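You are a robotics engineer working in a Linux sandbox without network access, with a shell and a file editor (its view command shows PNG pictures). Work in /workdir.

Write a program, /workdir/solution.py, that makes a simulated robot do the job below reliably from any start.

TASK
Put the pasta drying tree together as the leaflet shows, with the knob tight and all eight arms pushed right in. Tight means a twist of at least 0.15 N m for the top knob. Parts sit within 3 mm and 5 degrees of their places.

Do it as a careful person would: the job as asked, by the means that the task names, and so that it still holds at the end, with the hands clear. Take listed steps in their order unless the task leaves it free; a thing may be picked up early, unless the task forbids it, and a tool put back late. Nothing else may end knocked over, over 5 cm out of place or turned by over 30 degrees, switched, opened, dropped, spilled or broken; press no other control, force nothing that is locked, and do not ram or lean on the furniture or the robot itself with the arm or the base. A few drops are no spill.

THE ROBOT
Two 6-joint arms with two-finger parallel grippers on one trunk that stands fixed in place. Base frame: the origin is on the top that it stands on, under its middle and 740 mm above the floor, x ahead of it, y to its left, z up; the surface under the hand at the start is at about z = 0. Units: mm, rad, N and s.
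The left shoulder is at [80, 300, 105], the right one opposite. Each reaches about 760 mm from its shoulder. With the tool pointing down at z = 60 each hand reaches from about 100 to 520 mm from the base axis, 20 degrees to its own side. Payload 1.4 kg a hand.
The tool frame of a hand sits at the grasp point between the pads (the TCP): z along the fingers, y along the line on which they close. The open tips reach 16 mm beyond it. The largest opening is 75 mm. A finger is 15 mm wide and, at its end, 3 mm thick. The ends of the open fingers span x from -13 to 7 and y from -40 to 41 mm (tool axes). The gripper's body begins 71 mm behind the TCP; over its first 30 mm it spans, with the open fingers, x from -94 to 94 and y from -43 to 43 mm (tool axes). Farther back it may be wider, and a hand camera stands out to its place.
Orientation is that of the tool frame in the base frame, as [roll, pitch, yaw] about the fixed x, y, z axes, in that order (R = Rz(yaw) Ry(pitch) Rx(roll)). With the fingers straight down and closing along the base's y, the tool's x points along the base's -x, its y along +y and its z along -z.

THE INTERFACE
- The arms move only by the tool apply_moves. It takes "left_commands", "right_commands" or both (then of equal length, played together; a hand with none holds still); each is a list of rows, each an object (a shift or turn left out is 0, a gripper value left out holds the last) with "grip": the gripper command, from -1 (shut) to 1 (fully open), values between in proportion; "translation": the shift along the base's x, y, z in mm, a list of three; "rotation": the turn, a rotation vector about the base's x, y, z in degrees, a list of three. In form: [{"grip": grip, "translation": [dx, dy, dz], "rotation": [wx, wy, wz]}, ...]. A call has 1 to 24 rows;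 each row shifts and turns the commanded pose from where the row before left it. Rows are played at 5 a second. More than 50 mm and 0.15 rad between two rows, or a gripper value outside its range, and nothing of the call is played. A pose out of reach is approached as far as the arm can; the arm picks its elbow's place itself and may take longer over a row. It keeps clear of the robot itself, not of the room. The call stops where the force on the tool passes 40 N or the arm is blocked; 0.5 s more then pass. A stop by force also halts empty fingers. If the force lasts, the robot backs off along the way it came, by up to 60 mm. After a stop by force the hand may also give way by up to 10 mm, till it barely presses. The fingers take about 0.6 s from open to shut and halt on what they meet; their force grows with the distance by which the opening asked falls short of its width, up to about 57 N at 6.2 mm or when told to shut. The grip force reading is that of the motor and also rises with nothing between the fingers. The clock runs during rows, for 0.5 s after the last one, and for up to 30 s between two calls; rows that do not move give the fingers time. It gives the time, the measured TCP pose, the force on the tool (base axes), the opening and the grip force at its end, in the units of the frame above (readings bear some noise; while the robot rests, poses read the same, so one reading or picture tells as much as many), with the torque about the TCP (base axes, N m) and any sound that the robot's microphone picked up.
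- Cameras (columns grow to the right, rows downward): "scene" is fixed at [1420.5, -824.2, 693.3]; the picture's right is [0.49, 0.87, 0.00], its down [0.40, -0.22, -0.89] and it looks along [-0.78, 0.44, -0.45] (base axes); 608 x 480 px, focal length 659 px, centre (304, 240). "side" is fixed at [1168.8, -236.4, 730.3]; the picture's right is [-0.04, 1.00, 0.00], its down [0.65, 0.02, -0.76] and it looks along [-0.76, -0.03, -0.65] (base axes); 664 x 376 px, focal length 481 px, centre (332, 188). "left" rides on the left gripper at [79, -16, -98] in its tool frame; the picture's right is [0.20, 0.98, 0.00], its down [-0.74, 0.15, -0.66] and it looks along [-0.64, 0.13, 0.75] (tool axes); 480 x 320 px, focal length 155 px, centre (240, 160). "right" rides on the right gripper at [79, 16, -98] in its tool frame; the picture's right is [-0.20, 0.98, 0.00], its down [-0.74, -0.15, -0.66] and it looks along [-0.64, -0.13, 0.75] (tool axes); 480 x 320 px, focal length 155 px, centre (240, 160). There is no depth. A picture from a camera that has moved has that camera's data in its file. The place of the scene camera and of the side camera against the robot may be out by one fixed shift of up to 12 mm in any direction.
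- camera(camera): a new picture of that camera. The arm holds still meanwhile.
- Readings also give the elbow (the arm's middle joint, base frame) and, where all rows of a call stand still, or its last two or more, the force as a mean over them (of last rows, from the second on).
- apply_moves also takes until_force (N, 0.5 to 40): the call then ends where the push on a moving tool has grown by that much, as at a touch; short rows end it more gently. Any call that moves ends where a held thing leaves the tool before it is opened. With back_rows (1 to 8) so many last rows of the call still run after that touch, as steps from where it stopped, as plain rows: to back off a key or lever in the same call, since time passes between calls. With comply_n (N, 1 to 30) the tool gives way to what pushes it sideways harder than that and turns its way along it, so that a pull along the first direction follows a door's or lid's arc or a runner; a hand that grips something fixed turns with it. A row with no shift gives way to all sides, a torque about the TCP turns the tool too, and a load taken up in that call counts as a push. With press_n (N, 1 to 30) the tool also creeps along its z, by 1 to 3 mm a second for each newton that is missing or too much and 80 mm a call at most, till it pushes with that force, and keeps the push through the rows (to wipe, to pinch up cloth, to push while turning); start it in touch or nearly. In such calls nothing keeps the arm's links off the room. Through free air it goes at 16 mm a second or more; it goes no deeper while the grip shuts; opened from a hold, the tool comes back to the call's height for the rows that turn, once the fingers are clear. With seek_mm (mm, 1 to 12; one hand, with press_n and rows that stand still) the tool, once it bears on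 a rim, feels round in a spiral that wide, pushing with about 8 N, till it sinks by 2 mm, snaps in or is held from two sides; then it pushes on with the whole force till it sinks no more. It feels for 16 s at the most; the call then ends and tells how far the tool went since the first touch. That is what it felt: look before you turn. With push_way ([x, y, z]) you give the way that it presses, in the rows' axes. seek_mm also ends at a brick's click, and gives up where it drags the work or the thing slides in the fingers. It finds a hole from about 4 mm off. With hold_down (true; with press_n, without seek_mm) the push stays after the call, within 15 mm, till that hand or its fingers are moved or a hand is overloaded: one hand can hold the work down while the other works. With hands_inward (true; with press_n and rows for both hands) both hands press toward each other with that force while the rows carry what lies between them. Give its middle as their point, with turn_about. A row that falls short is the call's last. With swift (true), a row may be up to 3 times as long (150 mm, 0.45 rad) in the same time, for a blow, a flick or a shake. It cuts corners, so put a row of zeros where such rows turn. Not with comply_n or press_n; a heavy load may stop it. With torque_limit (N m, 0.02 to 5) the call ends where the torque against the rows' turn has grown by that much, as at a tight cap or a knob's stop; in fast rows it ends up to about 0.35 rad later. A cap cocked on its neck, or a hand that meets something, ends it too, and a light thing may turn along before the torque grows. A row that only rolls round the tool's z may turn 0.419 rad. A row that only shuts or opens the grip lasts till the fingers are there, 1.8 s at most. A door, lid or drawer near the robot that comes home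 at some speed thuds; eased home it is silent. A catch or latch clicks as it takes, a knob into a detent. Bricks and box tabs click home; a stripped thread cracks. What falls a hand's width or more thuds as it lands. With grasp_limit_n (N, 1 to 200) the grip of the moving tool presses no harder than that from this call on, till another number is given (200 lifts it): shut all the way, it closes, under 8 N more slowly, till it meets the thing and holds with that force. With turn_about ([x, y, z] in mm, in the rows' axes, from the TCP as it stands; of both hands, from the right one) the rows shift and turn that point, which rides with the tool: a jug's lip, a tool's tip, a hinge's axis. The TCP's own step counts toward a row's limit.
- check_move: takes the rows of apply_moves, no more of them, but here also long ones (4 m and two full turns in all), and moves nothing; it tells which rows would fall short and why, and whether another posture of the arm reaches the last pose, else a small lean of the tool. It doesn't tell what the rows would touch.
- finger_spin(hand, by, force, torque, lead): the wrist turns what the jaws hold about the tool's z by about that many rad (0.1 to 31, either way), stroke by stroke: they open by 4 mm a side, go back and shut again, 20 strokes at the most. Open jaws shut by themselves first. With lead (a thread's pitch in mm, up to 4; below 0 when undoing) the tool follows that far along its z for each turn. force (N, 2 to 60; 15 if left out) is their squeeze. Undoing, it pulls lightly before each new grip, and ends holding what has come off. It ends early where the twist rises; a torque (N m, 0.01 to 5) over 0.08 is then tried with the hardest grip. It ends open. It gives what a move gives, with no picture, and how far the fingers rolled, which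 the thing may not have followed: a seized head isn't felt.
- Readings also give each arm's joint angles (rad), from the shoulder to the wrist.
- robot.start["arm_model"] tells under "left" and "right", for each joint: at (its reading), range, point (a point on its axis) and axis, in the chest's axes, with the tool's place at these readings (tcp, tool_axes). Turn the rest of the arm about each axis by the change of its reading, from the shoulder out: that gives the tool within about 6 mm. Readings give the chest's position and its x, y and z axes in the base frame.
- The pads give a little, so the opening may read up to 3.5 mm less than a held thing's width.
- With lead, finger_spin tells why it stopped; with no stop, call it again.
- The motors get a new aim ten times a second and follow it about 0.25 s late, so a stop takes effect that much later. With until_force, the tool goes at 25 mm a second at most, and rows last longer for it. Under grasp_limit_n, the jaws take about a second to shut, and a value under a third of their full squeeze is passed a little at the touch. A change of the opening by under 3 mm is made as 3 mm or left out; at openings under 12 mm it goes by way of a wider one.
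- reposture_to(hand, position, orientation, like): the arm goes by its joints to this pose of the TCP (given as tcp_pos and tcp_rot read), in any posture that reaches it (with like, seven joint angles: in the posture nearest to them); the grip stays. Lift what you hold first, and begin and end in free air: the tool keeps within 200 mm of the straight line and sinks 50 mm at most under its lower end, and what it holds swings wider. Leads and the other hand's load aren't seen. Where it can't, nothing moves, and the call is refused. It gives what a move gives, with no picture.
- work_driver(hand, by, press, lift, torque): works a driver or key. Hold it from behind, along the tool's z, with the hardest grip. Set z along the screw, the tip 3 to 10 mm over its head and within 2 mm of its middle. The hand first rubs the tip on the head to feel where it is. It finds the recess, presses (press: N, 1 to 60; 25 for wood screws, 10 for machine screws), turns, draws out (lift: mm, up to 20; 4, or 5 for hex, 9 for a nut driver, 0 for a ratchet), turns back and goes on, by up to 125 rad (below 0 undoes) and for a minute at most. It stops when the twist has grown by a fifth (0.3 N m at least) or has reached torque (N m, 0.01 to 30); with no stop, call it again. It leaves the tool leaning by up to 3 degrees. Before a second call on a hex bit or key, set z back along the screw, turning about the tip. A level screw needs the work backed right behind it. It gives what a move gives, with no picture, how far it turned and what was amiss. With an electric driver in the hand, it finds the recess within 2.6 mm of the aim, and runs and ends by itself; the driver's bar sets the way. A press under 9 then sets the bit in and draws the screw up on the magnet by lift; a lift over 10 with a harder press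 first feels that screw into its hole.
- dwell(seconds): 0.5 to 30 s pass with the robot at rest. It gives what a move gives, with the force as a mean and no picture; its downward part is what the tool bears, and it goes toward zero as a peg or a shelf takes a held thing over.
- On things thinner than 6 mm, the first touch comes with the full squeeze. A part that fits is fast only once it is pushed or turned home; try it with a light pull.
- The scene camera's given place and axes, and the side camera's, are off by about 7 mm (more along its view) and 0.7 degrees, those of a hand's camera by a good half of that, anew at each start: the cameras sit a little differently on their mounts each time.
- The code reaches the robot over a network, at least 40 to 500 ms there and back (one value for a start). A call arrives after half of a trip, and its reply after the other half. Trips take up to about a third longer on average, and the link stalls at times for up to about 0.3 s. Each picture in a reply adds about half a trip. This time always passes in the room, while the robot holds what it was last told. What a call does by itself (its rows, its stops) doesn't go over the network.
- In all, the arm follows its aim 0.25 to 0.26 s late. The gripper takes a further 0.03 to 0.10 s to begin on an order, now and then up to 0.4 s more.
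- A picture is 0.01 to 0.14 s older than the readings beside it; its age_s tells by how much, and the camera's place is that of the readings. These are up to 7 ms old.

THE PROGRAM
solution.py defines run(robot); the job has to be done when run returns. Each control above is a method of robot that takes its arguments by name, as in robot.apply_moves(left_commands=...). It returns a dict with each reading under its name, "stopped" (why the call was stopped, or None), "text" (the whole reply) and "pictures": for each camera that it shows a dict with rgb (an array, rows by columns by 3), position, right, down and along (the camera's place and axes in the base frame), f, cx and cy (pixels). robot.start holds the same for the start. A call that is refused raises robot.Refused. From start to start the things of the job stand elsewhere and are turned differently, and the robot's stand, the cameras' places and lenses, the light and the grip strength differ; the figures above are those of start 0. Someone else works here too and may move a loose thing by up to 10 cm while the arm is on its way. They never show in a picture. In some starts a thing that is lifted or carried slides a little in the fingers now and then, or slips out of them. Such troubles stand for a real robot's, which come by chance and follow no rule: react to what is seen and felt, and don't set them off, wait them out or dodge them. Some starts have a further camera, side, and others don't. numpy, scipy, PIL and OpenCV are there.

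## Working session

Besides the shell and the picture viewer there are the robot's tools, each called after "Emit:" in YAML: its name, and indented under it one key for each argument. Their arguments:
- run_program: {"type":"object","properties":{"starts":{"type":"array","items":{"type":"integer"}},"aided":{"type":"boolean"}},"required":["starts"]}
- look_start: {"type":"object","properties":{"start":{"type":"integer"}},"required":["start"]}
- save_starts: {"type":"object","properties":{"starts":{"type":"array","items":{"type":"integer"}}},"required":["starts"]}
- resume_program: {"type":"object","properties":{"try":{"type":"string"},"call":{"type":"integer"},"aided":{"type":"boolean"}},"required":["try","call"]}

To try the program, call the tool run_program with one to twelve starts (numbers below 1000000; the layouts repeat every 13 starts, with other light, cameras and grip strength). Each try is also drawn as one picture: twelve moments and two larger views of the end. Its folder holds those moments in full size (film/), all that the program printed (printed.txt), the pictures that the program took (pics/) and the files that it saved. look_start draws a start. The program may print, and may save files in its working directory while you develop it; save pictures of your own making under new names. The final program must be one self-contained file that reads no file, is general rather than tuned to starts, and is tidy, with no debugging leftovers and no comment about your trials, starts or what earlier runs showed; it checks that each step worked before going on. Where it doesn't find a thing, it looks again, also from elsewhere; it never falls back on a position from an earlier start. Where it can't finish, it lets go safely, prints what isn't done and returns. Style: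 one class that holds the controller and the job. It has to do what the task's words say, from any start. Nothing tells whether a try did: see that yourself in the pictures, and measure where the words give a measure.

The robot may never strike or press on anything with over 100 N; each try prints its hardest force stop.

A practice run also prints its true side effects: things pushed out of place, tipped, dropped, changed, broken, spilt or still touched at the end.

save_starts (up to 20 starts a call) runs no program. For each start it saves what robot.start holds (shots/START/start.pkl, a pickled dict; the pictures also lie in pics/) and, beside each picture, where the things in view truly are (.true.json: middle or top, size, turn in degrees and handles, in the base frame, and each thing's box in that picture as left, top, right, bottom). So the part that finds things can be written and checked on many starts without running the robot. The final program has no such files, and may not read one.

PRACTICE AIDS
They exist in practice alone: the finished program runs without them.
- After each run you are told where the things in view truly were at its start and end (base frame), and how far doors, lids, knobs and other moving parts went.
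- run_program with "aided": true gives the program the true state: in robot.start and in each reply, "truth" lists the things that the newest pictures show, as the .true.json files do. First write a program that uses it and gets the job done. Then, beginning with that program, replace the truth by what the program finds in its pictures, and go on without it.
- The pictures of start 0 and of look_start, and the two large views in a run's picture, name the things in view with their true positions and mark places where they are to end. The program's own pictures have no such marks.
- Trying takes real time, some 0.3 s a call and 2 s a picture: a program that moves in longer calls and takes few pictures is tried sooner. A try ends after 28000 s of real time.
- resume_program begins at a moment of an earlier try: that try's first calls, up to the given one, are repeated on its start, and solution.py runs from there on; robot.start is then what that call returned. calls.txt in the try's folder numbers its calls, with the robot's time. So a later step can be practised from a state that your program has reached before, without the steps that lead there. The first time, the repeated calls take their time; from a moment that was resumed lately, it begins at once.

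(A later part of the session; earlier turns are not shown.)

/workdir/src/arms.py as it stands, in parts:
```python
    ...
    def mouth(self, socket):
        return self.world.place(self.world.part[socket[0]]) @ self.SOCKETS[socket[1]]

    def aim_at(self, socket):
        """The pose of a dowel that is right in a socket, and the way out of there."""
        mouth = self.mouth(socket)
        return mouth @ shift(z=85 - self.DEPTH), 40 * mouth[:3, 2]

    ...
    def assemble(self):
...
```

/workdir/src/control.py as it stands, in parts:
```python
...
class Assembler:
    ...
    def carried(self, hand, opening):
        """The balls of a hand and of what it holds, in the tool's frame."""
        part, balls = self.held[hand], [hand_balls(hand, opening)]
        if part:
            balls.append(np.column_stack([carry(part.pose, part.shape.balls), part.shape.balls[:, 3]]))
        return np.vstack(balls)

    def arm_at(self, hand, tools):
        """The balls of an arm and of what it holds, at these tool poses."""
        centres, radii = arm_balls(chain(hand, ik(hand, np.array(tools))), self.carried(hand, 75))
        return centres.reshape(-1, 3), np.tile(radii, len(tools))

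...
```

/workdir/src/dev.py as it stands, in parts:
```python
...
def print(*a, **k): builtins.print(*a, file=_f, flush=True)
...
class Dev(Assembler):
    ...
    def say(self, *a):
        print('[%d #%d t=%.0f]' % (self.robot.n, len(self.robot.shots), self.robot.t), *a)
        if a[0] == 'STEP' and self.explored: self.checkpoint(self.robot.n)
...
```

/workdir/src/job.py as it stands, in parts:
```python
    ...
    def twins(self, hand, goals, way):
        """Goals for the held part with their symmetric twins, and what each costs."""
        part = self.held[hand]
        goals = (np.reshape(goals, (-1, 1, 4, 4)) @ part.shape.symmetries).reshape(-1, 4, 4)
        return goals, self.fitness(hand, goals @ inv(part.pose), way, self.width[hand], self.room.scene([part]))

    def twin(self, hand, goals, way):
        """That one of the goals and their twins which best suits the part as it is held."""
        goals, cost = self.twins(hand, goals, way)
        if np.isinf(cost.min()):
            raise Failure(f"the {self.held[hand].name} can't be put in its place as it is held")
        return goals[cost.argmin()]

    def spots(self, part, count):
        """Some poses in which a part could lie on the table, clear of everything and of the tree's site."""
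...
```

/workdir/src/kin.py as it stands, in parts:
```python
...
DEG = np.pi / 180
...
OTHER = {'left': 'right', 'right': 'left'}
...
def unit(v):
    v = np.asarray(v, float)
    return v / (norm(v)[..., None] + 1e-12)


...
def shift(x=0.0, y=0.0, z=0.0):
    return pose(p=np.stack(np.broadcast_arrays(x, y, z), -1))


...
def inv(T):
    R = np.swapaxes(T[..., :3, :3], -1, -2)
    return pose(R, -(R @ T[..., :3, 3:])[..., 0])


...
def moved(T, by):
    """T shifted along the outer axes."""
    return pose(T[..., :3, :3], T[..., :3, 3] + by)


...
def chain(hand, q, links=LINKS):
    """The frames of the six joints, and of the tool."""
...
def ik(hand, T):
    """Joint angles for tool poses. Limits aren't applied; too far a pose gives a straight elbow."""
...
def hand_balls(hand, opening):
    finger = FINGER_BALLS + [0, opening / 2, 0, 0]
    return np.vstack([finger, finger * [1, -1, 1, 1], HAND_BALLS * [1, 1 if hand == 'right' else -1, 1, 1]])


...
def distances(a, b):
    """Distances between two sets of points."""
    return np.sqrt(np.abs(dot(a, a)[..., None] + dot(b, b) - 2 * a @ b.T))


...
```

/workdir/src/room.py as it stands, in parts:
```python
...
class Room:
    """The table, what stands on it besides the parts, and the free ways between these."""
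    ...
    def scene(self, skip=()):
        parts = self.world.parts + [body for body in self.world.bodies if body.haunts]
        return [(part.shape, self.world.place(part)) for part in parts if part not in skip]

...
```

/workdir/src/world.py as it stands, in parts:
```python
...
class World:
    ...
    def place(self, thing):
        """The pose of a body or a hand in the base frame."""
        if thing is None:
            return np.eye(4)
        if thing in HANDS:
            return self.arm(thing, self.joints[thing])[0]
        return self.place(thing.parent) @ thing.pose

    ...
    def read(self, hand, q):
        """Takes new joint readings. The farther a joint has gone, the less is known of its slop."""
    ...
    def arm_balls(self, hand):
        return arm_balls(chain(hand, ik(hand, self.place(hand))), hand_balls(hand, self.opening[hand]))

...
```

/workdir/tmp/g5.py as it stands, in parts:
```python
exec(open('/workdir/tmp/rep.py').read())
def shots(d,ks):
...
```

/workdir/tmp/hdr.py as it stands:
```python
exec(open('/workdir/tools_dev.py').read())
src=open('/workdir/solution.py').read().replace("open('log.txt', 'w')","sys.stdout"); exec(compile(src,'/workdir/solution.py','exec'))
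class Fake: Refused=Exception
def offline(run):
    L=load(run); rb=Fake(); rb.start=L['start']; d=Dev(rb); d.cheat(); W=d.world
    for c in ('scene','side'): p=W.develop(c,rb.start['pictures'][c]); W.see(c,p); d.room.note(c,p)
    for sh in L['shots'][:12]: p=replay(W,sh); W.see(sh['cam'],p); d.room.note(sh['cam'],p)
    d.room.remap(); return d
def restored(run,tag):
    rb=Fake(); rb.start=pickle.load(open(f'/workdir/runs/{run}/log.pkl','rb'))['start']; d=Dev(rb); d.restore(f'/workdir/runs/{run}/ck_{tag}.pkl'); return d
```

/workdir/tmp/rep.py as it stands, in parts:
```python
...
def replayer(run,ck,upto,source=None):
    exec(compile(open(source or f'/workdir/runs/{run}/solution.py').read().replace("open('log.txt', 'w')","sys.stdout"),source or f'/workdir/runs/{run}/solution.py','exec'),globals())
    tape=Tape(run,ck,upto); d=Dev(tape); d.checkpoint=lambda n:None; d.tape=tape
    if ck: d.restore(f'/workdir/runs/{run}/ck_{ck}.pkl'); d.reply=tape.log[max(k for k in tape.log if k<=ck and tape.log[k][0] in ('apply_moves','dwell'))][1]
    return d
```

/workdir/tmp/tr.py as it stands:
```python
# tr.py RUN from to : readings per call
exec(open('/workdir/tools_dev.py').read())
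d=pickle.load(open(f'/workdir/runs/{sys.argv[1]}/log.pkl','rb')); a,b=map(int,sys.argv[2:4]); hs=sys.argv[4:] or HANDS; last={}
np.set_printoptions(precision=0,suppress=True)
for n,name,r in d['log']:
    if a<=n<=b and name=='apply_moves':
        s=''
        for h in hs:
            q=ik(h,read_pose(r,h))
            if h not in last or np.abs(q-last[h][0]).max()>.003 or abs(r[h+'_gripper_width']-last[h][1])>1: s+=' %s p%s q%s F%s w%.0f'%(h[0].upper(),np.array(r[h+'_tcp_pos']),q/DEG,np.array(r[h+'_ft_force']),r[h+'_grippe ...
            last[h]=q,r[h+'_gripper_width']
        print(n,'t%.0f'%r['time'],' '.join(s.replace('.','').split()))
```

Emit:
run_program:
  starts: [77,90,103,116,39,42,44,49,53,56]

```text
start 77: the program ran to its end; ended at 2107 s after 1018 calls; force stops 0; side effects: none; picture: runs/042_start77/film.png
truly, at the start (base frame, mm): lower cross foot middle [466.0, -240.0, 15.0], turned 38.0 degrees; upper cross foot middle [320.0, -92.0, 15.0], turned -134.0 degrees; pasta tree post middle [532.0, -309.0, 14.0], turned 129.0 degrees; pale hub middle [512.0, -472.0, 13.0], turned 134.0 degrees; drying arm middle [684.0, -444.0, 18.0], turned 126.0 degrees; drying arm middle [666.0, -418.0, 18.0], turned 126.0 degrees; drying arm middle [647.0, -392.0, 18.0], turned 126.0 degrees; drying arm middle [629.0, -366.0, 18.0], turned 126.0 degrees; dark hub middle [747.0, -506.0, 13.0], turned 81.0 degrees; drying arm middle [193.0, 88.0, 18.0], turned 162.0 degrees; drying arm middle [162.0, 98.0, 18.0], turned 162.0 degrees; drying arm middle [131.0, 107.0, 18.0], turned 162.0 degrees; drying arm middle [101.0, 117.0, 18.0], turned 162.0 degrees; spacer collar middle [174.0, -214.0, 15.0], turned 73.0 degrees; top knob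 middle [-17.0, 236.0, 18.0], turned 155.0 degrees; leaflet middle [389.0, -601.0, 133.0], turned 140.0 degrees
truly, at the end (base frame, mm): lower cross foot middle [405.0, -127.0, 15.0], turned 58.0 degrees; upper cross foot middle [405.0, -127.0, 15.0], turned 148.0 degrees; pasta tree post middle [405.0, -127.0, 152.0], turned -122.0 degrees; pale hub middle [405.0, -128.0, 223.0], turned -123.0 degrees; drying arm middle [384.0, -33.0, 276.0], turned -166.0 degrees; drying arm middle [500.0, -105.0, 275.0], turned 99.0 degrees; drying arm middle [460.0, -48.0, 219.0], turned 147.0 degrees; drying arm middle [487.0, -181.0, 219.0], turned -108.0 degrees; dark hub middle [405.0, -128.0, 279.0], turned 102.0 degrees; drying arm middle [353.0, -210.0, 219.0], turned 134.0 degrees; drying arm middle [323.0, -75.0, 219.0], turned -136.0 degrees; drying arm middle [311.0, -149.0, 275.0], turned 101.0 degrees; drying arm middle [423.0, -224.0, 275.0], turned 8.0 degrees; spacer collar middle [406.0, -129.0, 251.0], turned -105.0 degrees; top knob middle [405.0, -127.0, 309.0], turned 31.0 degrees; leaflet middle [389.0, -601.0, 133.0], turned 140.0 degrees

start 90: the program ran to its end; ended at 3074 s after 1658 calls; force stops 0; side effects: none; picture: runs/042_start90/film.png
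truly, at the start (base frame, mm): lower cross foot middle [466.0, -240.0, 15.0], turned 38.0 degrees; upper cross foot middle [320.0, -92.0, 15.0], turned -134.0 degrees; pasta tree post middle [532.0, -309.0, 14.0], turned 129.0 degrees; pale hub middle [512.0, -472.0, 13.0], turned 134.0 degrees; drying arm middle [684.0, -444.0, 18.0], turned 126.0 degrees; drying arm middle [666.0, -418.0, 18.0], turned 126.0 degrees; drying arm middle [647.0, -392.0, 18.0], turned 126.0 degrees; drying arm middle [629.0, -366.0, 18.0], turned 126.0 degrees; dark hub middle [747.0, -506.0, 13.0], turned 81.0 degrees; drying arm middle [193.0, 88.0, 18.0], turned 162.0 degrees; drying arm middle [162.0, 98.0, 18.0], turned 162.0 degrees; drying arm middle [131.0, 107.0, 18.0], turned 162.0 degrees; drying arm middle [101.0, 117.0, 18.0], turned 162.0 degrees; spacer collar middle [174.0, -214.0, 15.0], turned 73.0 degrees; top knob middle [-17.0, 236.0, 18.0], turned 155.0 degrees; leaflet middle [389.0, -601.0, 133.0], turned 140.0 degrees
truly, at the end (base frame, mm): lower cross foot middle [430.0, -146.0, 15.0], turned 62.0 degrees; upper cross foot middle [430.0, -145.0, 15.0], turned 152.0 degrees; pasta tree post middle [430.0, -146.0, 152.0], turned -118.0 degrees; pale hub middle [430.0, -146.0, 223.0], turned -118.0 degrees; drying arm middle [404.0, -52.0, 276.0], turned -164.0 degrees; drying arm middle [523.0, -118.0, 276.0], turned 103.0 degrees; drying arm middle [480.0, -61.0, 218.0], turned 151.0 degrees; drying arm middle [518.0, -190.0, 218.0], turned -100.0 degrees; dark hub middle [430.0, -146.0, 279.0], turned 106.0 degrees; drying arm middle [388.0, -233.0, 219.0], turned 141.0 degrees; drying arm middle [344.0, -100.0, 219.0], turned -132.0 degrees; drying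 arm middle [337.0, -172.0, 275.0], turned 101.0 degrees; drying arm middle [454.0, -240.0, 275.0], turned 12.0 degrees; spacer collar middle [430.0, -147.0, 251.0], turned 83.0 degrees; top knob middle [430.0, -146.0, 309.0], turned 86.0 degrees; leaflet middle [389.0, -601.0, 133.0], turned 140.0 degrees

start 103: the simulator could not run this start; take another

start 116: the simulator could not run this start; take another

start 39: the program ran to its end; ended at 2490 s after 1224 calls; force stops 0; side effects: none; picture: runs/042_start39/film.png
truly, at the start (base frame, mm): lower cross foot middle [310.0, -325.0, 15.0], turned 78.0 degrees; upper cross foot middle [256.0, -39.0, 15.0], turned -86.0 degrees; pasta tree post middle [519.0, -335.0, 14.0], turned 142.0 degrees; pale hub middle [407.0, -185.0, 13.0], turned -136.0 degrees; drying arm middle [671.0, -428.0, 18.0], turned 138.0 degrees; drying arm middle [647.0, -406.0, 18.0], turned 138.0 degrees; drying arm middle [624.0, -384.0, 18.0], turned 138.0 degrees; drying arm middle [600.0, -363.0, 18.0], turned 138.0 degrees; dark hub middle [547.0, -530.0, 13.0], turned -1.0 degrees; drying arm middle [153.0, 82.0, 18.0], turned 144.0 degrees; drying arm middle [128.0, 101.0, 18.0], turned 144.0 degrees; drying arm middle [102.0, 120.0, 18.0], turned 144.0 degrees; drying arm middle [76.0, 139.0, 18.0], turned 144.0 degrees; spacer collar middle [185.0, -179.0, 15.0], turned -51.0 degrees; top knob middle [19.0, 167.0, 18.0], turned -118.0 degrees; leaflet middle [423.0, -652.0, 133.0], turned 134.0 degrees
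truly, at the end (base frame, mm): lower cross foot middle [332.0, -47.0, 15.0], turned 89.0 degrees; upper cross foot middle [332.0, -47.0, 15.0], turned 179.0 degrees; pasta tree post middle [331.0, -47.0, 152.0], turned -91.0 degrees; pale hub middle [332.0, -47.0, 223.0], turned 89.0 degrees; drying arm middle [397.0, -119.0, 276.0], turned 25.0 degrees; drying arm middle [266.0, 25.0, 275.0], turned -136.0 degrees; drying arm middle [429.0, -47.0, 219.0], turned 76.0 degrees; drying arm middle [334.0, 50.0, 219.0], turned -179.0 degrees; dark hub middle [332.0, -47.0, 279.0], turned 133.0 degrees; drying arm middle [329.0, -144.0, 219.0], turned 165.0 degrees; drying arm middle [234.0, -42.0, 219.0], turned -97.0 degrees; drying arm middle [260.0, -113.0, 275.0], turned -52.0 degrees; drying arm middle [402.0, 20.0, 275.0], turned -45.0 degrees; spacer collar middle [332.0, -47.0, 251.0], turned -15.0 degrees; top knob middle [331.0, -47.0, 309.0], turned -109.0 degrees; leaflet middle [423.0, -652.0, 133.0], turned 134.0 degrees

start 42: the program ran to its end; ended at 2250 s after 1183 calls; force stops 0; side effects: none; picture: runs/042_start42/film.png
truly, at the start (base frame, mm): lower cross foot middle [392.0, -301.0, 15.0], turned 78.0 degrees; upper cross foot middle [130.0, -145.0, 15.0], turned 129.0 degrees; pasta tree post middle [532.0, -355.0, 14.0], turned 131.0 degrees; pale hub middle [550.0, -455.0, 13.0], turned 141.0 degrees; drying arm middle [703.0, -411.0, 18.0], turned 140.0 degrees; drying arm middle [679.0, -390.0, 18.0], turned 140.0 degrees; drying arm middle [655.0, -369.0, 18.0], turned 140.0 degrees; drying arm middle [630.0, -349.0, 18.0], turned 140.0 degrees; dark hub middle [502.0, -559.0, 13.0], turned 147.0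 degrees; drying arm middle [228.0, 17.0, 18.0], turned 126.0 degrees; drying arm middle [209.0, 43.0, 18.0], turned 126.0 degrees; drying arm middle [191.0, 69.0, 18.0], turned 126.0 degrees; drying arm middle [172.0, 94.0, 18.0], turned 126.0 degrees; spacer collar middle [424.0, -38.0, 15.0], turned 12.0 degrees; top knob middle [69.0, 130.0, 18.0], turned 41.0 degrees; dowel rest middle [667.0, -380.0, 8.0], turned -130.0 degrees
truly, at the end (base frame, mm): lower cross foot middle [429.0, -178.0, 15.0], turned -47.0 degrees; upper cross foot middle [429.0, -178.0, 15.0], turned 43.0 degrees; pasta tree post middle [429.0, -178.0, 152.0], turned -137.0 degrees; pale hub middle [429.0, -178.0, 223.0], turned -137.0 degrees; drying arm middle [361.0, -108.0, 219.0], turned -132.0 degrees; drying arm middle [526.0, -182.0, 276.0], turned -88.0 degrees; drying arm middle [503.0, -115.0, 219.0], turned 132.0 degrees; drying arm middle [494.0, -251.0, 219.0], turned -125.0 degrees; dark hub middle [429.0, -178.0, 279.0], turned 178.0 degrees; drying arm middle [358.0, -245.0, 219.0], turned -62.0 degrees; drying arm middle [426.0, -275.0, 275.0], turned -2.0 degrees; drying arm middle [432.0, -81.0, 275.0], turned 165.0 degrees; drying arm middle [331.0, -174.0, 276.0], turned -98.0 degrees; spacer collar middle [428.0, -179.0, 251.0], turned -28.0 degrees; top knob middle [429.0, -178.0, 309.0], turned -53.0 degrees; leaflet middle [318.0, -703.0, 133.0], turned 135.0 degrees

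start 44: the program ran to its end; ended at 2239 s after 958 calls; force stops 0; side effects: none; picture: runs/042_start44/film.png
truly, at the start (base frame, mm): lower cross foot middle [159.0, -134.0, 15.0], turned 69.0 degrees; upper cross foot middle [387.0, -218.0, 15.0], turned 129.0 degrees; pasta tree post middle [480.0, -370.0, 14.0], turned 138.0 degrees; pale hub middle [291.0, -331.0, 13.0], turned 162.0 degrees; drying arm middle [711.0, -409.0, 18.0], turned 155.0 degrees; drying arm middle [682.0, -396.0, 18.0], turned 155.0 degrees; drying arm middle [653.0, -382.0, 18.0], turned 155.0 degrees; drying arm middle [624.0, -369.0, 18.0], turned 155.0 degrees; dark hub middle [527.0, -455.0, 13.0], turned 129.0 degrees; drying arm middle [187.0, 98.0, 18.0], turned 160.0 degrees; drying arm middle [156.0, 109.0, 18.0], turned 160.0 degrees; drying arm middle [126.0, 120.0, 18.0], turned 160.0 degrees; drying arm middle [96.0, 131.0, 18.0], turned 160.0 degrees; spacer collar middle [259.0, -200.0, 15.0], turned -31.0 degrees; top knob middle [-44.0, 142.0, 18.0], turned 1.0 degrees; leaflet middle [283.0, -582.0, 133.0], turned 136.0 degrees
truly, at the end (base frame, mm): lower cross foot middle [299.0, -77.0, 15.0], turned 10.0 degrees; upper cross foot middle [299.0, -76.0, 15.0], turned -79.0 degrees; pasta tree post middle [299.0, -77.0, 152.0], turned 10.0 degrees; pale hub middle [299.0, -77.0, 223.0], turned -170.0 degrees; drying arm middle [221.0, -19.0, 275.0], turned 68.0 degrees; drying arm middle [377.0, -134.0, 275.0], turned -128.0 degrees; drying arm middle [282.0, 19.0, 219.0], turned -170.0 degrees; drying arm middle [319.0, -172.0, 219.0], turned -168.0 degrees; dark hub middle [299.0, -76.0, 279.0], turned -126.0 degrees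; drying arm middle [204.0, -97.0, 219.0], turned -78.0 degrees; drying arm middle [355.0, 3.0, 275.0], turned 159.0 degrees; drying arm middle [396.0, -64.0, 219.0], turned -78.0 degrees; drying arm middle [241.0, -155.0, 275.0], turned 130.0 degrees; spacer collar middle [300.0, -76.0, 251.0], turned -65.0 degrees; top knob middle [299.0, -77.0, 309.0], turned -112.0 degrees; leaflet middle [283.0, -582.0, 133.0], turned 136.0 degrees

start 49: the program ran to its end; ended at 1783 s after 780 calls; force stops 0; side effects: tree arm8 is still touched; picture: runs/042_start49/film.png
truly, at the start (base frame, mm): lower cross foot middle [321.0, -165.0, 15.0], turned 42.0 degrees; upper cross foot middle [207.0, -52.0, 15.0], turned -111.0 degrees; pasta tree post middle [498.0, -334.0, 14.0], turned 129.0 degrees; pale hub middle [427.0, -262.0, 13.0], turned 176.0 degrees; drying arm middle [737.0, -423.0, 18.0], turned 149.0 degrees; drying arm middle [709.0, -407.0, 18.0], turned 149.0 degrees; drying arm middle [682.0, -390.0, 18.0], turned 149.0 degrees; drying arm middle [654.0, -374.0, 18.0], turned 149.0 degrees; dark hub middle [588.0, -515.0, 13.0], turned -64.0 degrees; drying arm middle [190.0, 103.0, 18.0], turned 138.0 degrees; drying arm middle [167.0, 125.0, 18.0], turned 138.0 degrees; drying arm middle [143.0, 146.0, 18.0], turned 138.0 degrees; drying arm middle [119.0, 168.0, 18.0], turned 138.0 degrees; spacer collar middle [99.0, -8.0, 15.0], turned -31.0 degrees; top knob middle [-51.0, 122.0, 18.0], turned -76.0 degrees; leaflet middle [358.0, -617.0, 133.0], turned 130.0 degrees
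truly, at the end (base frame, mm): lower cross foot middle [302.0, -107.0, 15.0], turned 71.0 degrees; upper cross foot middle [302.0, -107.0, 15.0], turned 161.0 degrees; pasta tree post middle [302.0, -107.0, 152.0], turned -109.0 degrees; pale hub middle [302.0, -107.0, 223.0], turned 161.0 degrees; drying arm middle [736.0, -423.0, 18.0], turned 149.0 degrees; drying arm middle [708.0, -406.0, 18.0], turned 149.0 degrees; drying arm middle [681.0, -390.0, 18.0], turned 149.0 degrees; drying arm middle [331.0, -14.0, 219.0], turned 165.0 degrees; dark hub middle [302.0, -107.0, 279.0], turned 26.0 degrees; drying arm middle [393.0, -140.0, 219.0], turned -105.0 degrees; drying arm middle [142.0, 147.0, 18.0], turned 138.0 degrees; drying arm middle [349.0, 351.0, 377.0], turned -72.0 degrees; spacer collar middle [303.0, -106.0, 251.0], turned -112.0 degrees; top knob middle [302.0, -107.0, 309.0], turned 160.0 degrees; leaflet middle [358.0, -617.0, 133.0], turned 130.0 degrees

start 53: the program ran to its end; ended at 3018 s after 1445 calls; force stops 0; side effects: none; picture: runs/042_start53/film.png
truly, at the start (base frame, mm): lower cross foot middle [453.0, -194.0, 15.0], turned -29.0 degrees; upper cross foot middle [218.0, 49.0, 15.0], turned -135.0 degrees; pasta tree post middle [546.0, -340.0, 14.0], turned 134.0 degrees; pale hub middle [341.0, -339.0, 13.0], turned -82.0 degrees; drying arm middle [675.0, -442.0, 18.0], turned 168.0 degrees; drying arm middle [644.0, -435.0, 18.0], turned 168.0 degrees; drying arm middle [613.0, -429.0, 18.0], turned 168.0 degrees; drying arm middle [581.0, -422.0, 18.0], turned 168.0 degrees; dark hub middle [563.0, -647.0, 13.0], turned -68.0 degrees; drying arm middle [144.0, 76.0, 18.0], turned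 137.0 degrees; drying arm middle [121.0, 98.0, 18.0], turned 137.0 degrees; drying arm middle [98.0, 120.0, 18.0], turned 137.0 degrees; drying arm middle [74.0, 142.0, 18.0], turned 137.0 degrees; spacer collar middle [271.0, -99.0, 15.0], turned -134.0 degrees; top knob middle [1.0, 196.0, 18.0], turned 59.0 degrees; dowel rest middle [629.0, -432.0, 8.0], turned -102.0 degrees
truly, at the end (base frame, mm): lower cross foot middle [439.0, -77.0, 15.0], turned 12.0 degrees; upper cross foot middle [439.0, -77.0, 15.0], turned -78.0 degrees; pasta tree post middle [439.0, -77.0, 152.0], turned -78.0 degrees; pale hub middle [438.0, -77.0, 223.0], turned 12.0 degrees; drying arm middle [518.0, -133.0, 275.0], turned -112.0 degrees; drying arm middle [357.0, -24.0, 275.0], turned -123.0 degrees; drying arm middle [455.0, -173.0, 219.0], turned -171.0 degrees; drying arm middle [344.0, -98.0, 220.0], turned -75.0 degrees; dark hub middle [438.0, -77.0, 279.0], turned 57.0 degrees; drying arm middle [419.0, 18.0, 219.0], turned -155.0 degrees; drying arm middle [534.0, -53.0, 218.0], turned 107.0 degrees; drying arm middle [384.0, -157.0, 275.0], turned 142.0 degrees; drying arm middle [489.0, 6.0, 275.0], turned -27.0 degrees; spacer collar middle [439.0, -76.0, 251.0], turned -131.0 degrees; top knob middle [439.0, -77.0, 309.0], turned -96.0 degrees; leaflet middle [373.0, -714.0, 133.0], turned 144.0 degrees

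start 56: the program ran to its end; ended at 2365 s after 1047 calls; force stops 0; side effects: none; picture: runs/042_start56/film.png
truly, at the start (base frame, mm): lower cross foot middle [258.0, -188.0, 15.0], turned 29.0 degrees; upper cross foot middle [237.0, -33.0, 15.0], turned -169.0 degrees; pasta tree post middle [213.0, -524.0, 14.0], turned 80.0 degrees; pale hub middle [210.0, -359.0, 13.0], turned -81.0 degrees; drying arm middle [286.0, -733.0, 18.0], turned 102.0 degrees; drying arm middle [280.0, -701.0, 18.0], turned 102.0 degrees; drying arm middle [273.0, -670.0, 18.0], turned 102.0 degrees; drying arm middle [266.0, -639.0, 18.0], turned 102.0 degrees; dark hub middle [138.0, -751.0, 13.0], turned -150.0 degrees; drying arm middle [276.0, 57.0, 18.0], turned 95.0 degrees; drying arm middle [273.0, 89.0, 18.0], turned 95.0 degrees; drying arm middle [270.0, 121.0, 18.0], turned 95.0 degrees; drying arm middle [267.0, 153.0, 18.0], turned 95.0 degrees; spacer collar middle [104.0, 97.0, 15.0], turned 165.0 degrees; top knob middle [311.0, 218.0, 18.0], turned 149.0 degrees; dowel rest middle [272.0, 104.0, 8.0], turned -175.0 degrees
truly, at the end (base frame, mm): lower cross foot middle [285.0, -122.0, 15.0], turned -3.0 degrees; upper cross foot middle [285.0, -122.0, 15.0], turned -93.0 degrees; pasta tree post middle [285.0, -122.0, 152.0], turned -3.0 degrees; pale hub middle [285.0, -122.0, 223.0], turned -3.0 degrees; drying arm middle [350.0, -193.0, 276.0], turned 37.0 degrees; drying arm middle [282.0, -219.0, 219.0], turned 175.0 degrees; drying arm middle [218.0, -50.0, 275.0], turned -132.0 degrees; drying arm middle [382.0, -128.0, 219.0], turned 82.0 degrees; dark hub middle [285.0, -121.0, 279.0], turned -48.0 degrees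; drying arm middle [187.0, -120.0, 219.0], turned -95.0 degrees; drying arm middle [288.0, -24.0, 219.0], turned -166.0 degrees; drying arm middle [357.0, -56.0, 275.0], turned 134.0 degrees; drying arm middle [211.0, -186.0, 275.0], turned -53.0 degrees; spacer collar middle [285.0, -122.0, 251.0], turned 114.0 degrees; top knob middle [285.0, -122.0, 309.0], turned 172.0 degrees; dowel rest middle [272.0, 105.0, 8.0], turned -175.0 degrees
```

```bash
cd /workdir; cat runs/042_start49/printed.txt | tail -5; sed -n '/STEP push in arm 3 1/,$p' runs/042_start49/log.txt | cut -c1-230 | head -70; for s in 77 90 39 42 44 53 56; do echo "== $s"; grep "FAILURE\|heard\|Trace" runs/042_start$s/log.txt | cut -c1-140; done
```

```text
[637 #179 t=1498] STEP push in arm 3 1
[637 #179 t=1498] PAIR ('pale hub', 3) 5 9.1 [28.  9.  9. 11.  7.  8.]
[637 #179 t=1498] FETCH dowel direct 9.1 left detour inf None
[637 #179 t=1498] TAKE left dowel [ -0.     7.88   1.39  76.59 -76.59  64.26] [-59.9  -10.07 135.7   51.62   9.6   72.24]
[643 #180 t=1526] hover [ 0.02 -0.05  0.01  0.05 -0.02 -0.03] [0.27 0.53 0.33 0.13 0.24 0.26]
[646 #181 t=1530] at grasp [ 1.69 -2.03 -1.87  0.02  0.04 -0.25]
[650 #182 t=1541] lifted 10.9 [ 2.22 -0.06  0.03  0.03 -0.94  0.19] [0.26 0.81 0.4  0.62 0.28 0.53]
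[651 #182 t=1544] FAILURE there is no free way for the left arm
[651 #182 t=1544] STEP push in arm 3 2
[664 #189 t=1572] PLANT left ('pale hub', 0) ['left', 'right'] [  5.59  -1.77 -30.9 ] [-33.69  43.91  55.64  23.31  60.94 -57.56]
[671 #191 t=1594]   centred 4.1
[676 #193 t=1611]   centred 3.2
[681 #195 t=1628]   centred 4.6
[685 #197 t=1635]   pushed [-1.61 -0.46 -0.31] 
[685 #197 t=1635]    given 3.0
[690 #199 t=1644]   pushed [ 0.41 -0.16  1.86] 
[690 #199 t=1644]    given 5.3
[696 #201 t=1653]   pushed [ 0.68 -0.55  6.54] 
[696 #201 t=1653]    given 7.7
[702 #203 t=1662]   pushed [ 0.01 -0.35 15.55] 
[702 #203 t=1662]    given 3.8
[708 #205 t=1670]   pushed [ 0.62 -0.38 16.86] 
[708 #205 t=1670]    given 8.5
[712 #207 t=1675] PLANTED ('pale hub', 0) 17.6 
[712 #207 t=1675] STEP push in arm 4 1
[712 #207 t=1675] PAIR ('pale hub', 3) 7 8.0 [ 9. 18. 27.  7.  8.]
[712 #207 t=1675] FETCH dowel direct 8.0 left detour inf None
[712 #207 t=1675] TAKE left dowel [ -0.     7.88   1.39  76.59 -76.59  64.26] [-67.22 -25.88 146.04  55.84   9.32  64.56]
[717 #208 t=1696] hover [ 0.06  0.    0.01 -0.02  0.02  0.04] [0.24 0.5  0.32 0.12 0.22 0.24]
[722 #209 t=1701] at grasp [ 1.53 -1.42  0.3   0.08 -0.31 -0.08]
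[726 #210 t=1706] lifted 11.3 [-1.27  0.06  1.51  0.06 -2.24  0.45] [0.26 0.85 0.42 0.97 0.29 0.53]
[727 #210 t=1712] FAILURE there is no free way for the left arm
[727 #210 t=1712] STEP push in arm 4 2
[737 #214 t=1732] FAILURE there is no free way for the left arm
[737 #214 t=1732] STEP push in arm 4 3
[745 #218 t=1745] FAILURE there is no free way for the left arm
[745 #218 t=1745] STEP push in arm 4 4
[752 #222 t=1752] FAILURE the dowel can't be put in its place as it is held
[752 #222 t=1752] STEP push in arm 4 5
[759 #226 t=1759] FAILURE the dowel can't be put in its place as it is held
[759 #226 t=1759] STEP push in arm 4 6
[766 #230 t=1766] FAILURE the dowel can't be put in its place as it is held
[766 #230 t=1766] STEP push in arm 4 7
[773 #234 t=1773] FAILURE the dowel can't be put in its place as it is held
[773 #234 t=1773] STEP push in arm 4 8
[779 #238 t=1779] FAILURE the dowel can't be put in its place as it is held
Not done: push in arm 4, push in arm 5, push in arm 6, push in arm 7, push in arm 8, check the arms. At the last try the dowel can't be put in its place as it is held.
[780 #238 t=1783] END wall 3344 robot 3210 cpu 126
== 77
[158 #54 t=298] FAILURE the pale hub can't be put in its place as it is held
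== 90
[384 #138 t=673] FAILURE the collar doesn't go in
[571 #213 t=1145] FAILURE the dark hub doesn't go in
[1470 #457 t=2722] FAILURE an arm doesn't go right in
== 39
[216 #81 t=463] FAILURE the pale hub slipped out of the fingers
== 42
[40 #19 t=82] FAILURE the lower foot doesn't show
[266 #95 t=499] FAILURE the dark hub can't be put in its place as it is held
[1043 #295 t=1987] FAILURE the fingers missed the dowel
== 44
[55 #24 t=123] FAILURE the upper foot doesn't show
== 53
[58 #22 t=115] FAILURE the upper foot slipped out of the fingers
[601 #144 t=1265] FAILURE the dowel doesn't show in the fingers
[712 #196 t=1497] FAILURE the tree has moved
[744 #208 t=1557] FAILURE the tree has moved
  | 817 apply_moves None ['heard: thud']
[882 #264 t=1811] FAILURE the dowel doesn't show in the fingers
== 56
[44 #17 t=99] FAILURE the lower foot slipped out of the fingers
[258 #90 t=552] FAILURE the dark hub slipped out of the fingers
[583 #161 t=1361] FAILURE the left arm would come too near the robot
```

```bash
cd /workdir && cat > tmp/n1.py <<'EOF'
exec(open('/workdir/tmp/rep.py').read())
np.set_printoptions(precision=0,suppress=True)
for ck,upto in ((637,651),(712,745)):
    d=replayer('042_start49',ck,upto); W=d.world; R=d.room; say=d.say; d.say=lambda *a: a[0] in('FAILURE','PAIR') and say(*a)
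    orr=Room.route; cases=[]
    def route(self,start,goal,free,margin=22.):
        p=orr(self,start,goal,free,margin)
        if p is None: print('  NO',free.args[0],start/DEG,goal/DEG,free(np.array([start,goal])).tolist(),'other',W.joints[OTHER[free.args[0]]]/DEG); cases.append((start,goal,free))
        return p
    Room.route=route
    try: d.assemble()
    except Stop as e: print(e)
    Room.route=orr
    for s,g,free in cases[:1]:
        print('retries',[R.route(s,g,free) is not None for _ in range(6)],[R.route(s,g,free,12) is not None for _ in range(6)])
        print('to park',[R.route(s,p,free) is not None for p in d.PARKED['left'][:3]],'from park',[R.route(p,g,free) is not None for p in d.PARKED['left'][:3]])
print(d.held, W.place(W.part['post'])[:3,3])
h='left'; dw=d.held[h]
for n in (400,4000):
    g,c=d.twins(h,d.spots(dw,n),d.UP); print(n,np.isfinite(c).sum(),c.min(),g[c.argmin()][:3,3])
for s,x in d.arms.items():
    if not x and s[0]=='pale hub': print(s,d.twins(h,*d.aim_at(s))[1].min(),d.mouth(s)[:3,2]*100)
EOF
./py tmp/n1.py 2>&1 | sed 's/\(\.[0-9]\)[0-9]*/\1/g' | cut -c1-250
```

```text
[637 #0 t=0] PAIR ('pale hub', 3) 5 9.1 [28.  9.  9. 11.  7.  8.]
  NO left [-59.5 -12.2 127.7  61.9   9.8  73.0] [-84.3   51.5  30.4  52.2 -46.1  50.3] [[33.1, 45.0, 45.0, 45.0], [28.5, 45.0, 45.0, -4.7]] other [-10.9 -12.4  67.2  72.0  -2.4    1.4 ]
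[651 #3 t=1544] FAILURE there is no free way for the left arm
(652, 'dwell', 'dwell')
retries [False, False, False, False, False, False] [True, True, True, True, True, True]
to park [True, True, True] from park [False, False, False]
[712 #0 t=0] PAIR ('pale hub', 3) 7 8.0 [ 9. 18. 27.  7.  8.]
  NO left [-67.0 -28.1 137.0  66.7   8.8  64.8 ] [-84.1  59.2  13.7  63.4 -46.9  47.6] [[33.3, 45.0, 40.1, 45.0], [27.5, 45.0, 45.0, -1.7]] other [-10.8 -13.2  67.1  71.9  -1.5   1.6]
[727 #3 t=1712] FAILURE there is no free way for the left arm
  NO left [ 10.3 -11.9  64.5  72.0   0.0   0.0] [-84.0  51.3  29.6  54.0 -45.7  49.0] [[45.0, 45.0, 45.0, 45.0], [25.3, 45.0, 45.0, 2.2]] other [-10.5 -13.4  67.6  72.2   -1.8   1.4]
[737 #7 t=1732] FAILURE there is no free way for the left arm
  NO left [ 10.1 -11.9  65.5  71.9  -0.0  -0.2] [-83.9  50.9  30.4  53.4 -45.6  49.2] [[45.0, 45.0, 45.0, 45.0], [25.0, 45.0, 45.0, -2.1]] other [-11.2 -12.3  67.1  72.3  -2.0   1.4]
[745 #11 t=1745] FAILURE there is no free way for the left arm
(746, 'dwell', 'dwell')
retries [False, False, False, False, False, False] [False, True, False, False, True, True]
to park [True, True, True] from park [False, False, False]
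{'left': <__main__.Body object at 0x7f86486f7490>, 'right': None} [ 310.9 -106.1    2.9]
400 0 inf [ 326.5 -284.1    6. ]
4000 0 inf [180.4   4.8   6.  ]
('pale hub', 3) 20.0 [-31.0 -95.0  -0.1]
```

```bash
cd /workdir && sed -n '/^def dowel_shape/,/^def rack_shape/p' src/shapes.py; cat > tmp/n2.py <<'EOF'
exec(open('/workdir/tmp/hdr.py').read())
np.set_printoptions(precision=0,suppress=True)
d=restored('042_start49',727); W=d.world; R=d.room; h='left'; dw=d.held[h]; s=('pale hub',3)
g=d.twin(h,*d.aim_at(s)); T=g@inv(dw.pose); way=d.aim_at(s)[1]
tools=[moved(T,47*unit(way)),T,T@shift(z=-58)]
print([ (ik(h,t)/DEG,t[:3,3]) for t in tools])
res=d.arm_at(h,tools); P=d.PARKED['right']
rooms=R.rooms('right',P,d.carried('right',75),R.scene(),[res])
for p,r in zip(P,rooms):
    c,rad=arm_balls(chain('right',p),hand_balls('right',75)); D=distances(c,res[0])-rad[:,None]-res[1]; i,j=np.unravel_index(D.argmin(),D.shape)
    print(p/DEG,r,i,c[i],j%(len(res[1])//3),res[0][j])
EOF
./py tmp/n2.py;  sed -n '/\[5[89][0-9] /,/\[8[0-9][0-9] .*PLANTED/p' runs/042_start53/log.txt | grep -v "pushed\|given\|centred" | cut -c1-190 | head -60
```

```text
def dowel_shape():
    s = Shape('pale', 0.12, np.vstack([rz(circle(24)), rx(np.pi) @ rz(circle(24))]))
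    s.turned([(5, -85), (6, -83), (6, 83), (5, 85)])
    s.pinch(12, [((0, 0, z), abs(z) / 25) for z in (-25, 0, 25)], depths=(0, -4, -8, -12))
    s.rests = SIDES[1:2]
    return s.finish()


def rack_shape():
[(array([-84.,  58.,  16.,  62., -47.,  48.]), array([ 259., -238.,  229.])), (array([-82.,  35.,  58.,  41., -45.,  50.]), array([ 274., -193.,  229.])), (array([-87.,  30.,  58.,  50., -49.,  44.]), array([ 229., -170.,  258.]))]
[-25. -12.  65.  72.   0.   0.] [ 45.  45.  45. -25.] 70 [  31. -253.  411.] 97 [  85. -199.  391.]
[-10. -12.  65.  72.   0.   0.] [ 45.  45.  45. -11.] 70 [  20. -262.  411.] 97 [  85. -199.  391.]
[-40. -12.  65.  72.   0.   0.] [ 45.  45.  45. -38.] 70 [  44. -247.  411.] 97 [  85. -199.  391.]
[-60. -12.  65.  72.   0.   0.] [ 45.  39.  45. -49.] 70 [  63. -245.  411.] 97 [  85. -199.  391.]
[-25. -30.  65.  72.   0.   0.] [45. 10. 45. -4.] 63 [ 131. -313.  406.] 97 [ 117. -264.  364.]
[-10. -30.  65.  72.   0.   0.] [ 45.  -2.  45. -16.] 63 [ 132. -294.  406.] 97 [ 117. -264.  364.]
[-40. -30.  65.  72.   0.   0.] [45. 15. 45.  7.] 70 [ -26. -189.  376.] 96 [  83. -171.  366.]
[-60. -30.  65.  72.   0.   0.] [ 45.  30.  45. -37.] 70 [  17. -166.  376.] 96 [  83. -171.  366.]
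[-25.  15.  60.  72.   0.   0.] [ 45.  17.  45. -25.] 70 [ 160. -313.  409.] 97 [ 117. -264.  364.]
[-10.  15.  60.  72.   0.   0.] [ 45.  35.  45. -41.] 68 [ 147. -315.  360.] 97 [ 117. -264.  364.]
[-40.  15.  60.  72.   0.   0.] [  4.   2.  45. -10.] 70 [ 153. -339.  409.] 97 [ 117. -264.  364.]
[-60.  15.  60.  72.   0.   0.] [-21.  -8.  45.  10.] 70 [ 134. -368.  409.] 97 [ 117. -264.  364.]
[581 #138 t=1212]    twist 0.35 0.5 -0.4 [-4.7, 0.0, 0.1]
[585 #138 t=1222] STEP push in arm 1 1
[585 #138 t=1222] PAIR ('pale hub', 2) 0 3.2 [ 5. 10.  5.  6.  5.  7.  8.  6.]
[585 #138 t=1222] FETCH dowel direct 3.2 left detour inf None
[585 #138 t=1222] TAKE left dowel [ -0.     3.76   1.37  83.74  83.74 -58.64] [-43.9   -4.32 139.34  45.32  19.93 -90.1 ]
[589 #139 t=1244] hover [ 0.1  -0.08 -0.   -0.01  0.01 -0.05] [0.44 0.57 0.46 0.14 0.26 0.29]
[592 #140 t=1249] at grasp [ 1.36 -1.42 -3.15  0.73  0.01  0.25]
[596 #141 t=1258] lifted 11.2 [ 0.96 -0.    0.71  0.04 -1.55 -0.09] [0.3  0.92 0.63 0.98 0.29 0.53]
[601 #144 t=1265] FAILURE the dowel doesn't show in the fingers
[601 #144 t=1265] STEP push in arm 1 2
[614 #151 t=1289]    event right nudged dowel (0.57, 180) (0.91, 183) [ 0.03 -4.21 -1.84 -0.19  0.49 -0.07]
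[614 #151 t=1289] PLANT left ('pale hub', 2) ['left', 'right'] [ -2.06  -9.59 -28.57] [-20.25   1.65 120.78 -14.61  32.03 -84.98]
[623 #154 t=1315]    event left nudged pale hub (0.56, 99) (0.75, 98) [ 1.03  4.4  -0.04 -0.72 -0.08 -0.85]
[642 #164 t=1354]    event left nudged dark hub (0.26, 137) (0.87, 139) [-1.44  0.36 -0.01  0.11  0.91  0.27]
[647 #167 t=1358] PLANTED ('pale hub', 2) 14.9 
[647 #167 t=1358] STEP push in arm 2 1
[651 #171 t=1358] SEARCH rack [ 652.04 -448.03   15.  ] True
[651 #171 t=1358] PAIR ('pale hub', 3) 7 4.7 [ 5. 10.  6.  5.  7.  8.  6.]
[651 #171 t=1358] FETCH dowel direct 4.7 right detour inf None
[651 #171 t=1358] TAKE right dowel [  1.95   7.26   2.74  96.5   74.04 -67.57] [ -2.12  56.13  51.65  60.91  22.3  -79.55]
[655 #172 t=1381] hover [ 0.02  0.01  0.01 -0.01  0.01  0.02] [0.26 0.44 0.31 0.12 0.17 0.24]
[658 #173 t=1385] at grasp [ 0.2   0.54  0.51 -0.13  0.19  0.03]
[661 #174 t=1389] lifted 11.2 [-0.17  0.23  0.72 -0.05  0.46 -0.03] [0.36 0.79 0.47 0.91 0.43 0.53]
[668 #177 t=1405]    event left nudged rack (0.45, 216) (0.81, 210) [ 7.36  0.54 -0.   -0.    0.    0.28]
[668 #177 t=1405] PLANT right ('pale hub', 3) ['right', 'left'] [ -0.36   0.2  -27.6 ] [ 72.11 -11.63 109.24  42.65  29.08 -77.47]
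[692 #189 t=1446] PLANTED ('pale hub', 3) 16.2 
[692 #189 t=1446] STEP push in arm 3 1
[692 #189 t=1446] PAIR ('pale hub', 0) 1 6.3 [ 5. 10.  6.  7.  8.  6.]
[692 #189 t=1446] FETCH dowel direct 6.3 left detour inf None
[692 #189 t=1446] TAKE left dowel [ -0.     7.73   2.07  80.19  80.19 -61.53] [-47.73 -13.85 143.94  49.34  14.92 -94.25]
[696 #190 t=1462] hover [ 0.05 -0.02  0.01 -0.02 -0.02  0.02] [0.33 0.53 0.38 0.14 0.24 0.27]
[699 #191 t=1466] at grasp [ 0.82 -0.45 -3.25  0.77 -0.07  0.45]
[703 #192 t=1476] lifted 11.2 [ 0.52 -0.02 -0.08  0.02 -1.03 -0.04] [0.27 0.89 0.53 0.95 0.27 0.53]
[712 #196 t=1497] PLANT left ('pale hub', 0) ['left'] [-34.74  74.71 -34.06] [-81.96  67.62  13.76 126.64 -66.88 -11.48]
[712 #196 t=1497] FAILURE the tree has moved
[712 #196 t=1497] STEP push in arm 3 2
[719 #198 t=1510]    event side nudged rack (0.58, 282) (0.94, 280) [-5.04  1.22 -0.   -0.   -0.   -0.22]
[724 #201 t=1519]    event left nudged dowel (0.22, 223) (0.79, 276) [ 1.36 16.06  2.32 22.06  2.66  2.38]
[725 #201 t=1522] put dowel [ 2.73 -0.51 -4.78  1.14  0.04  1.64]
[728 #202 t=1525] FETCH dowel direct 13.9 left detour inf None
[728 #202 t=1525] TAKE left dowel [  0.    12.    25.    69.29  69.29 -69.29] [ -31.36   -0.6   130.38   50.21   -0.   -102.55]
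[731 #203 t=1530] hover [-0.16 -0.08 -0.01  0.   -0.    0.1 ] [0.34 0.54 0.62 0.15 0.25 0.14]
[734 #204 t=1534] at grasp [-1.1  -2.86 -1.18  1.14  0.07 -0.37]
[738 #205 t=1544] lifted 10.9 [-1.08  0.06  1.03 -0.02 -3.6   0.19] [0.27 0.8  1.09 1.   0.27 0.52]
[744 #208 t=1557] PLANT left ('pale hub', 0) ['left'] [ -8.69  49.26 -35.18] [-84.11  38.18  63.99  28.09 -66.91  56.06]
[744 #208 t=1557] FAILURE the tree has moved
[744 #208 t=1557] STEP push in arm 3 3
[750 #209 t=1568]    event scene nudged dowel (0.05, 134) (0.95, 136) [-0.97 15.1   1.69  3.63 -0.24 -0.84]
[757 #216 t=1568] SEARCH lower foot [ 400. -100.    0.] False
[758 #217 t=1568]    event scene found lower foot 0.86 True [474.89 -33.47 164.82]
[769 #222 t=1592] PLANT left ('pale hub', 0) ['left', 'right'] [ -8.64   1.99 -28.34] [-54.06 -19.36 139.49 -15.93  18.22  98.98]
[779 #224 t=1612]    event right nudged dowel (0.6, 457) (0.86, 481) [ 0.01 -2.55 -4.65  3.1  -0.58 -0.1 ]
[786 #226 t=1629]    event right nudged dowel (0.28, 477) (0.82, 498) [-0.12 -5.34 -5.61  3.63  1.82  0.62]
[791 #228 t=1645]    event right nudged dowel (0.4, 508) (0.86, 520) [-0.13 -3.16 -3.11  3.1   2.13  1.1 ]
[797 #231 t=1659]    event left nudged upper foot (0.19, 263) (0.99, 253) [ 0.4   8.56 -0.08  0.03  0.01  4.1 ]
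[803 #233 t=1666]    event left nudged upper foot (0.12, 256) (0.99, 271) [ 1.77  9.04 -0.09  0.02  0.02  6.12]
[810 #236 t=1674]    event right nudged dowel (0.29, 518) (0.81, 489) [ 0.67 -6.88 -2.25  5.01 -0.14  0.76]
[816 #238 t=1682]    event right nudged dowel (0.32, 498) (0.8, 471) [ 1.25 -4.35 -2.35  3.17 -0.41  1.95]
  | 817 apply_moves None ['heard: thud']
[820 #240 t=1687] PLANTED ('pale hub', 0) 18.6 
```

```bash
cd /workdir && K=1 C=4 ./py tmp/sh.py 042_start53 141 142 151 167 189 190 192 193 194 205 206 208 | sed 's/np.float64//g' | cut -c1-170; ./py tmp/tr.py 042_start53 692 745 | cut -c1-150 | awk 'length>12'
```

```text
141 left call 596 lower foot((0.49), 253) upper foot((0.84), 136)
142 left call 598 lower foot((0.63), 554) upper foot((0.59), 335) post((0.99), 193)
151 right call 614 lower foot((0.94), 170) upper foot((0.98), 284) post((0.97), 99) pale hub((0.8), 283) collar((0.66), 66) dark hub((0.6), 528)
167 right call 647 lower foot((0.97), 168) upper foot((0.97), 277) post((0.97), 108) pale hub((0.94), 253) collar((0.82), 64) dark hub((0.69), 539) knob((1.0), 50)
189 left call 692 lower foot((0.86), 343) upper foot((0.82), 293) post((1.0), 175) pale hub((0.9), 289) collar((0.89), 63) dark hub((0.89), 244) knob((1.0), 38)
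190 left call 696 lower foot((0.68), 203) upper foot((0.92), 61)
192 left call 703 lower foot((0.58), 199) upper foot((0.85), 77)
193 left call 709 lower foot((0.64), 53) upper foot((0.99), 257)
194 left call 710 lower foot((0.61), 54) upper foot((1.0), 257)
205 left call 738
206 left call 742 upper foot((1.0), 24)
208 left call 744 upper foot((1.0), 24)
693 t1458 L p[413 28 247] q[-17 17 82 50 50 -79] F[-4 0 -1] w24 R p[259 -49 271] q[ 74 -18 106 53 31 -76] F[ 2 0 -2] w46
695 t1462 L p[136 115 78] q[-42 -15 133 67 16 -91] F[ 3 -1 1] w24
697 t1464 L p[130 108 46] q[-45 -12 138 58 16 -93] F[0 1 2] w24
698 t1466 L p[125 104 24] q[-46 -11 143 51 16 -95] F[ 2 -0 2] w24
700 t1472 L p[126 103 26] q[-46 -11 142 51 16 -94] F[-1 1 -0] w24
701 t1474 L p[126 103 26] q[-46 -11 142 51 16 -95] F[-0 0 1] w11
702 t1476 L p[127 104 66] q[-46 -15 136 62 16 -94] F[-0 -0 -1] w11
704 t1482 L p[128 103 67] q[-46 -15 135 62 16 -94] F[-0 -0 -1] w11 R p[ 335 -401 415] q[-16 -21 75 58 4 -9] F[ 0 1 -3] w46
705 t1484 R p[ 213 -424 459] q[-39 -30 65 71 -0 0] F[ 1 0 -4] w46
706 t1492 L p[147 -47 215] q[-71 8 76 72 2 -31] F[-1 4 -3] w11
708 t1497 L p[ 306 -188 226] q[-80 49 36 58 -53 51] F[-1 8 -3] w11 R p[ 212 -424 460] q[-39 -30 65 71 -0 0] F[ 1 0 -1] w46
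715 t1506 L p[402 316 382] q[-2 -6 63 66 -9 4] F[ 2 -0 4] w11 R p[ 212 -424 460] q[-40 -30 65 71 -0 0] F[1 1 0] w46
716 t1508 L p[353 347 370] q[ 8 -12 68 71 -3 -4] F[ 2 -2 3] w11
717 t1510 R p[ 336 -425 379] q[-25 -12 66 71 -1 -0] F[-1 -2 -0] w46
722 t1517 L p[257 125 73] q[ -7 10 128 59 46 -76] F[-1 1 1] w11
723 t1519 L p[258 124 73] q[ -7 10 128 59 46 -77] F[0 1 2] w11
725 t1522 L p[249 113 28] q[-19 5 133 46 28 -91] F[3 0 2] w11
726 t1523 L p[252 114 26] q[-19 5 133 46 27 -91] F[ 2 -1 1] w24
727 t1525 L p[262 137 77] q[-13 1 123 62 26 -85] F[-2 -1 -3] w24
730 t1530 L p[256 133 73] q[ -30 -2 119 67 1 -104] F[-0 0 -2] w24
732 t1532 L p[256 133 37] q[ -31 0 125 58 1 -104] F[1 1 2] w24
733 t1534 L p[252 134 16] q[ -31 2 129 53 1 -103] F[0 2 6] w24
735 t1540 L p[254 132 17] q[ -30 2 129 52 1 -104] F[-2 1 -1] w24
736 t1542 L p[254 132 17] q[ -30 2 129 52 1 -104] F[ 0 1 -0] w11
737 t1544 L p[256 133 57] q[ -30 -1 122 62 1 -103] F[ 0 -0 -3] w11
739 t1552 L p[344 31 455] q[-57 -14 83 23 -24 35] F[ 1 -0 -2] w11
741 t1557 L p[ 291 -205 226] q[-82 31 81 2 -51 70] F[ 0 7 -2] w11
```

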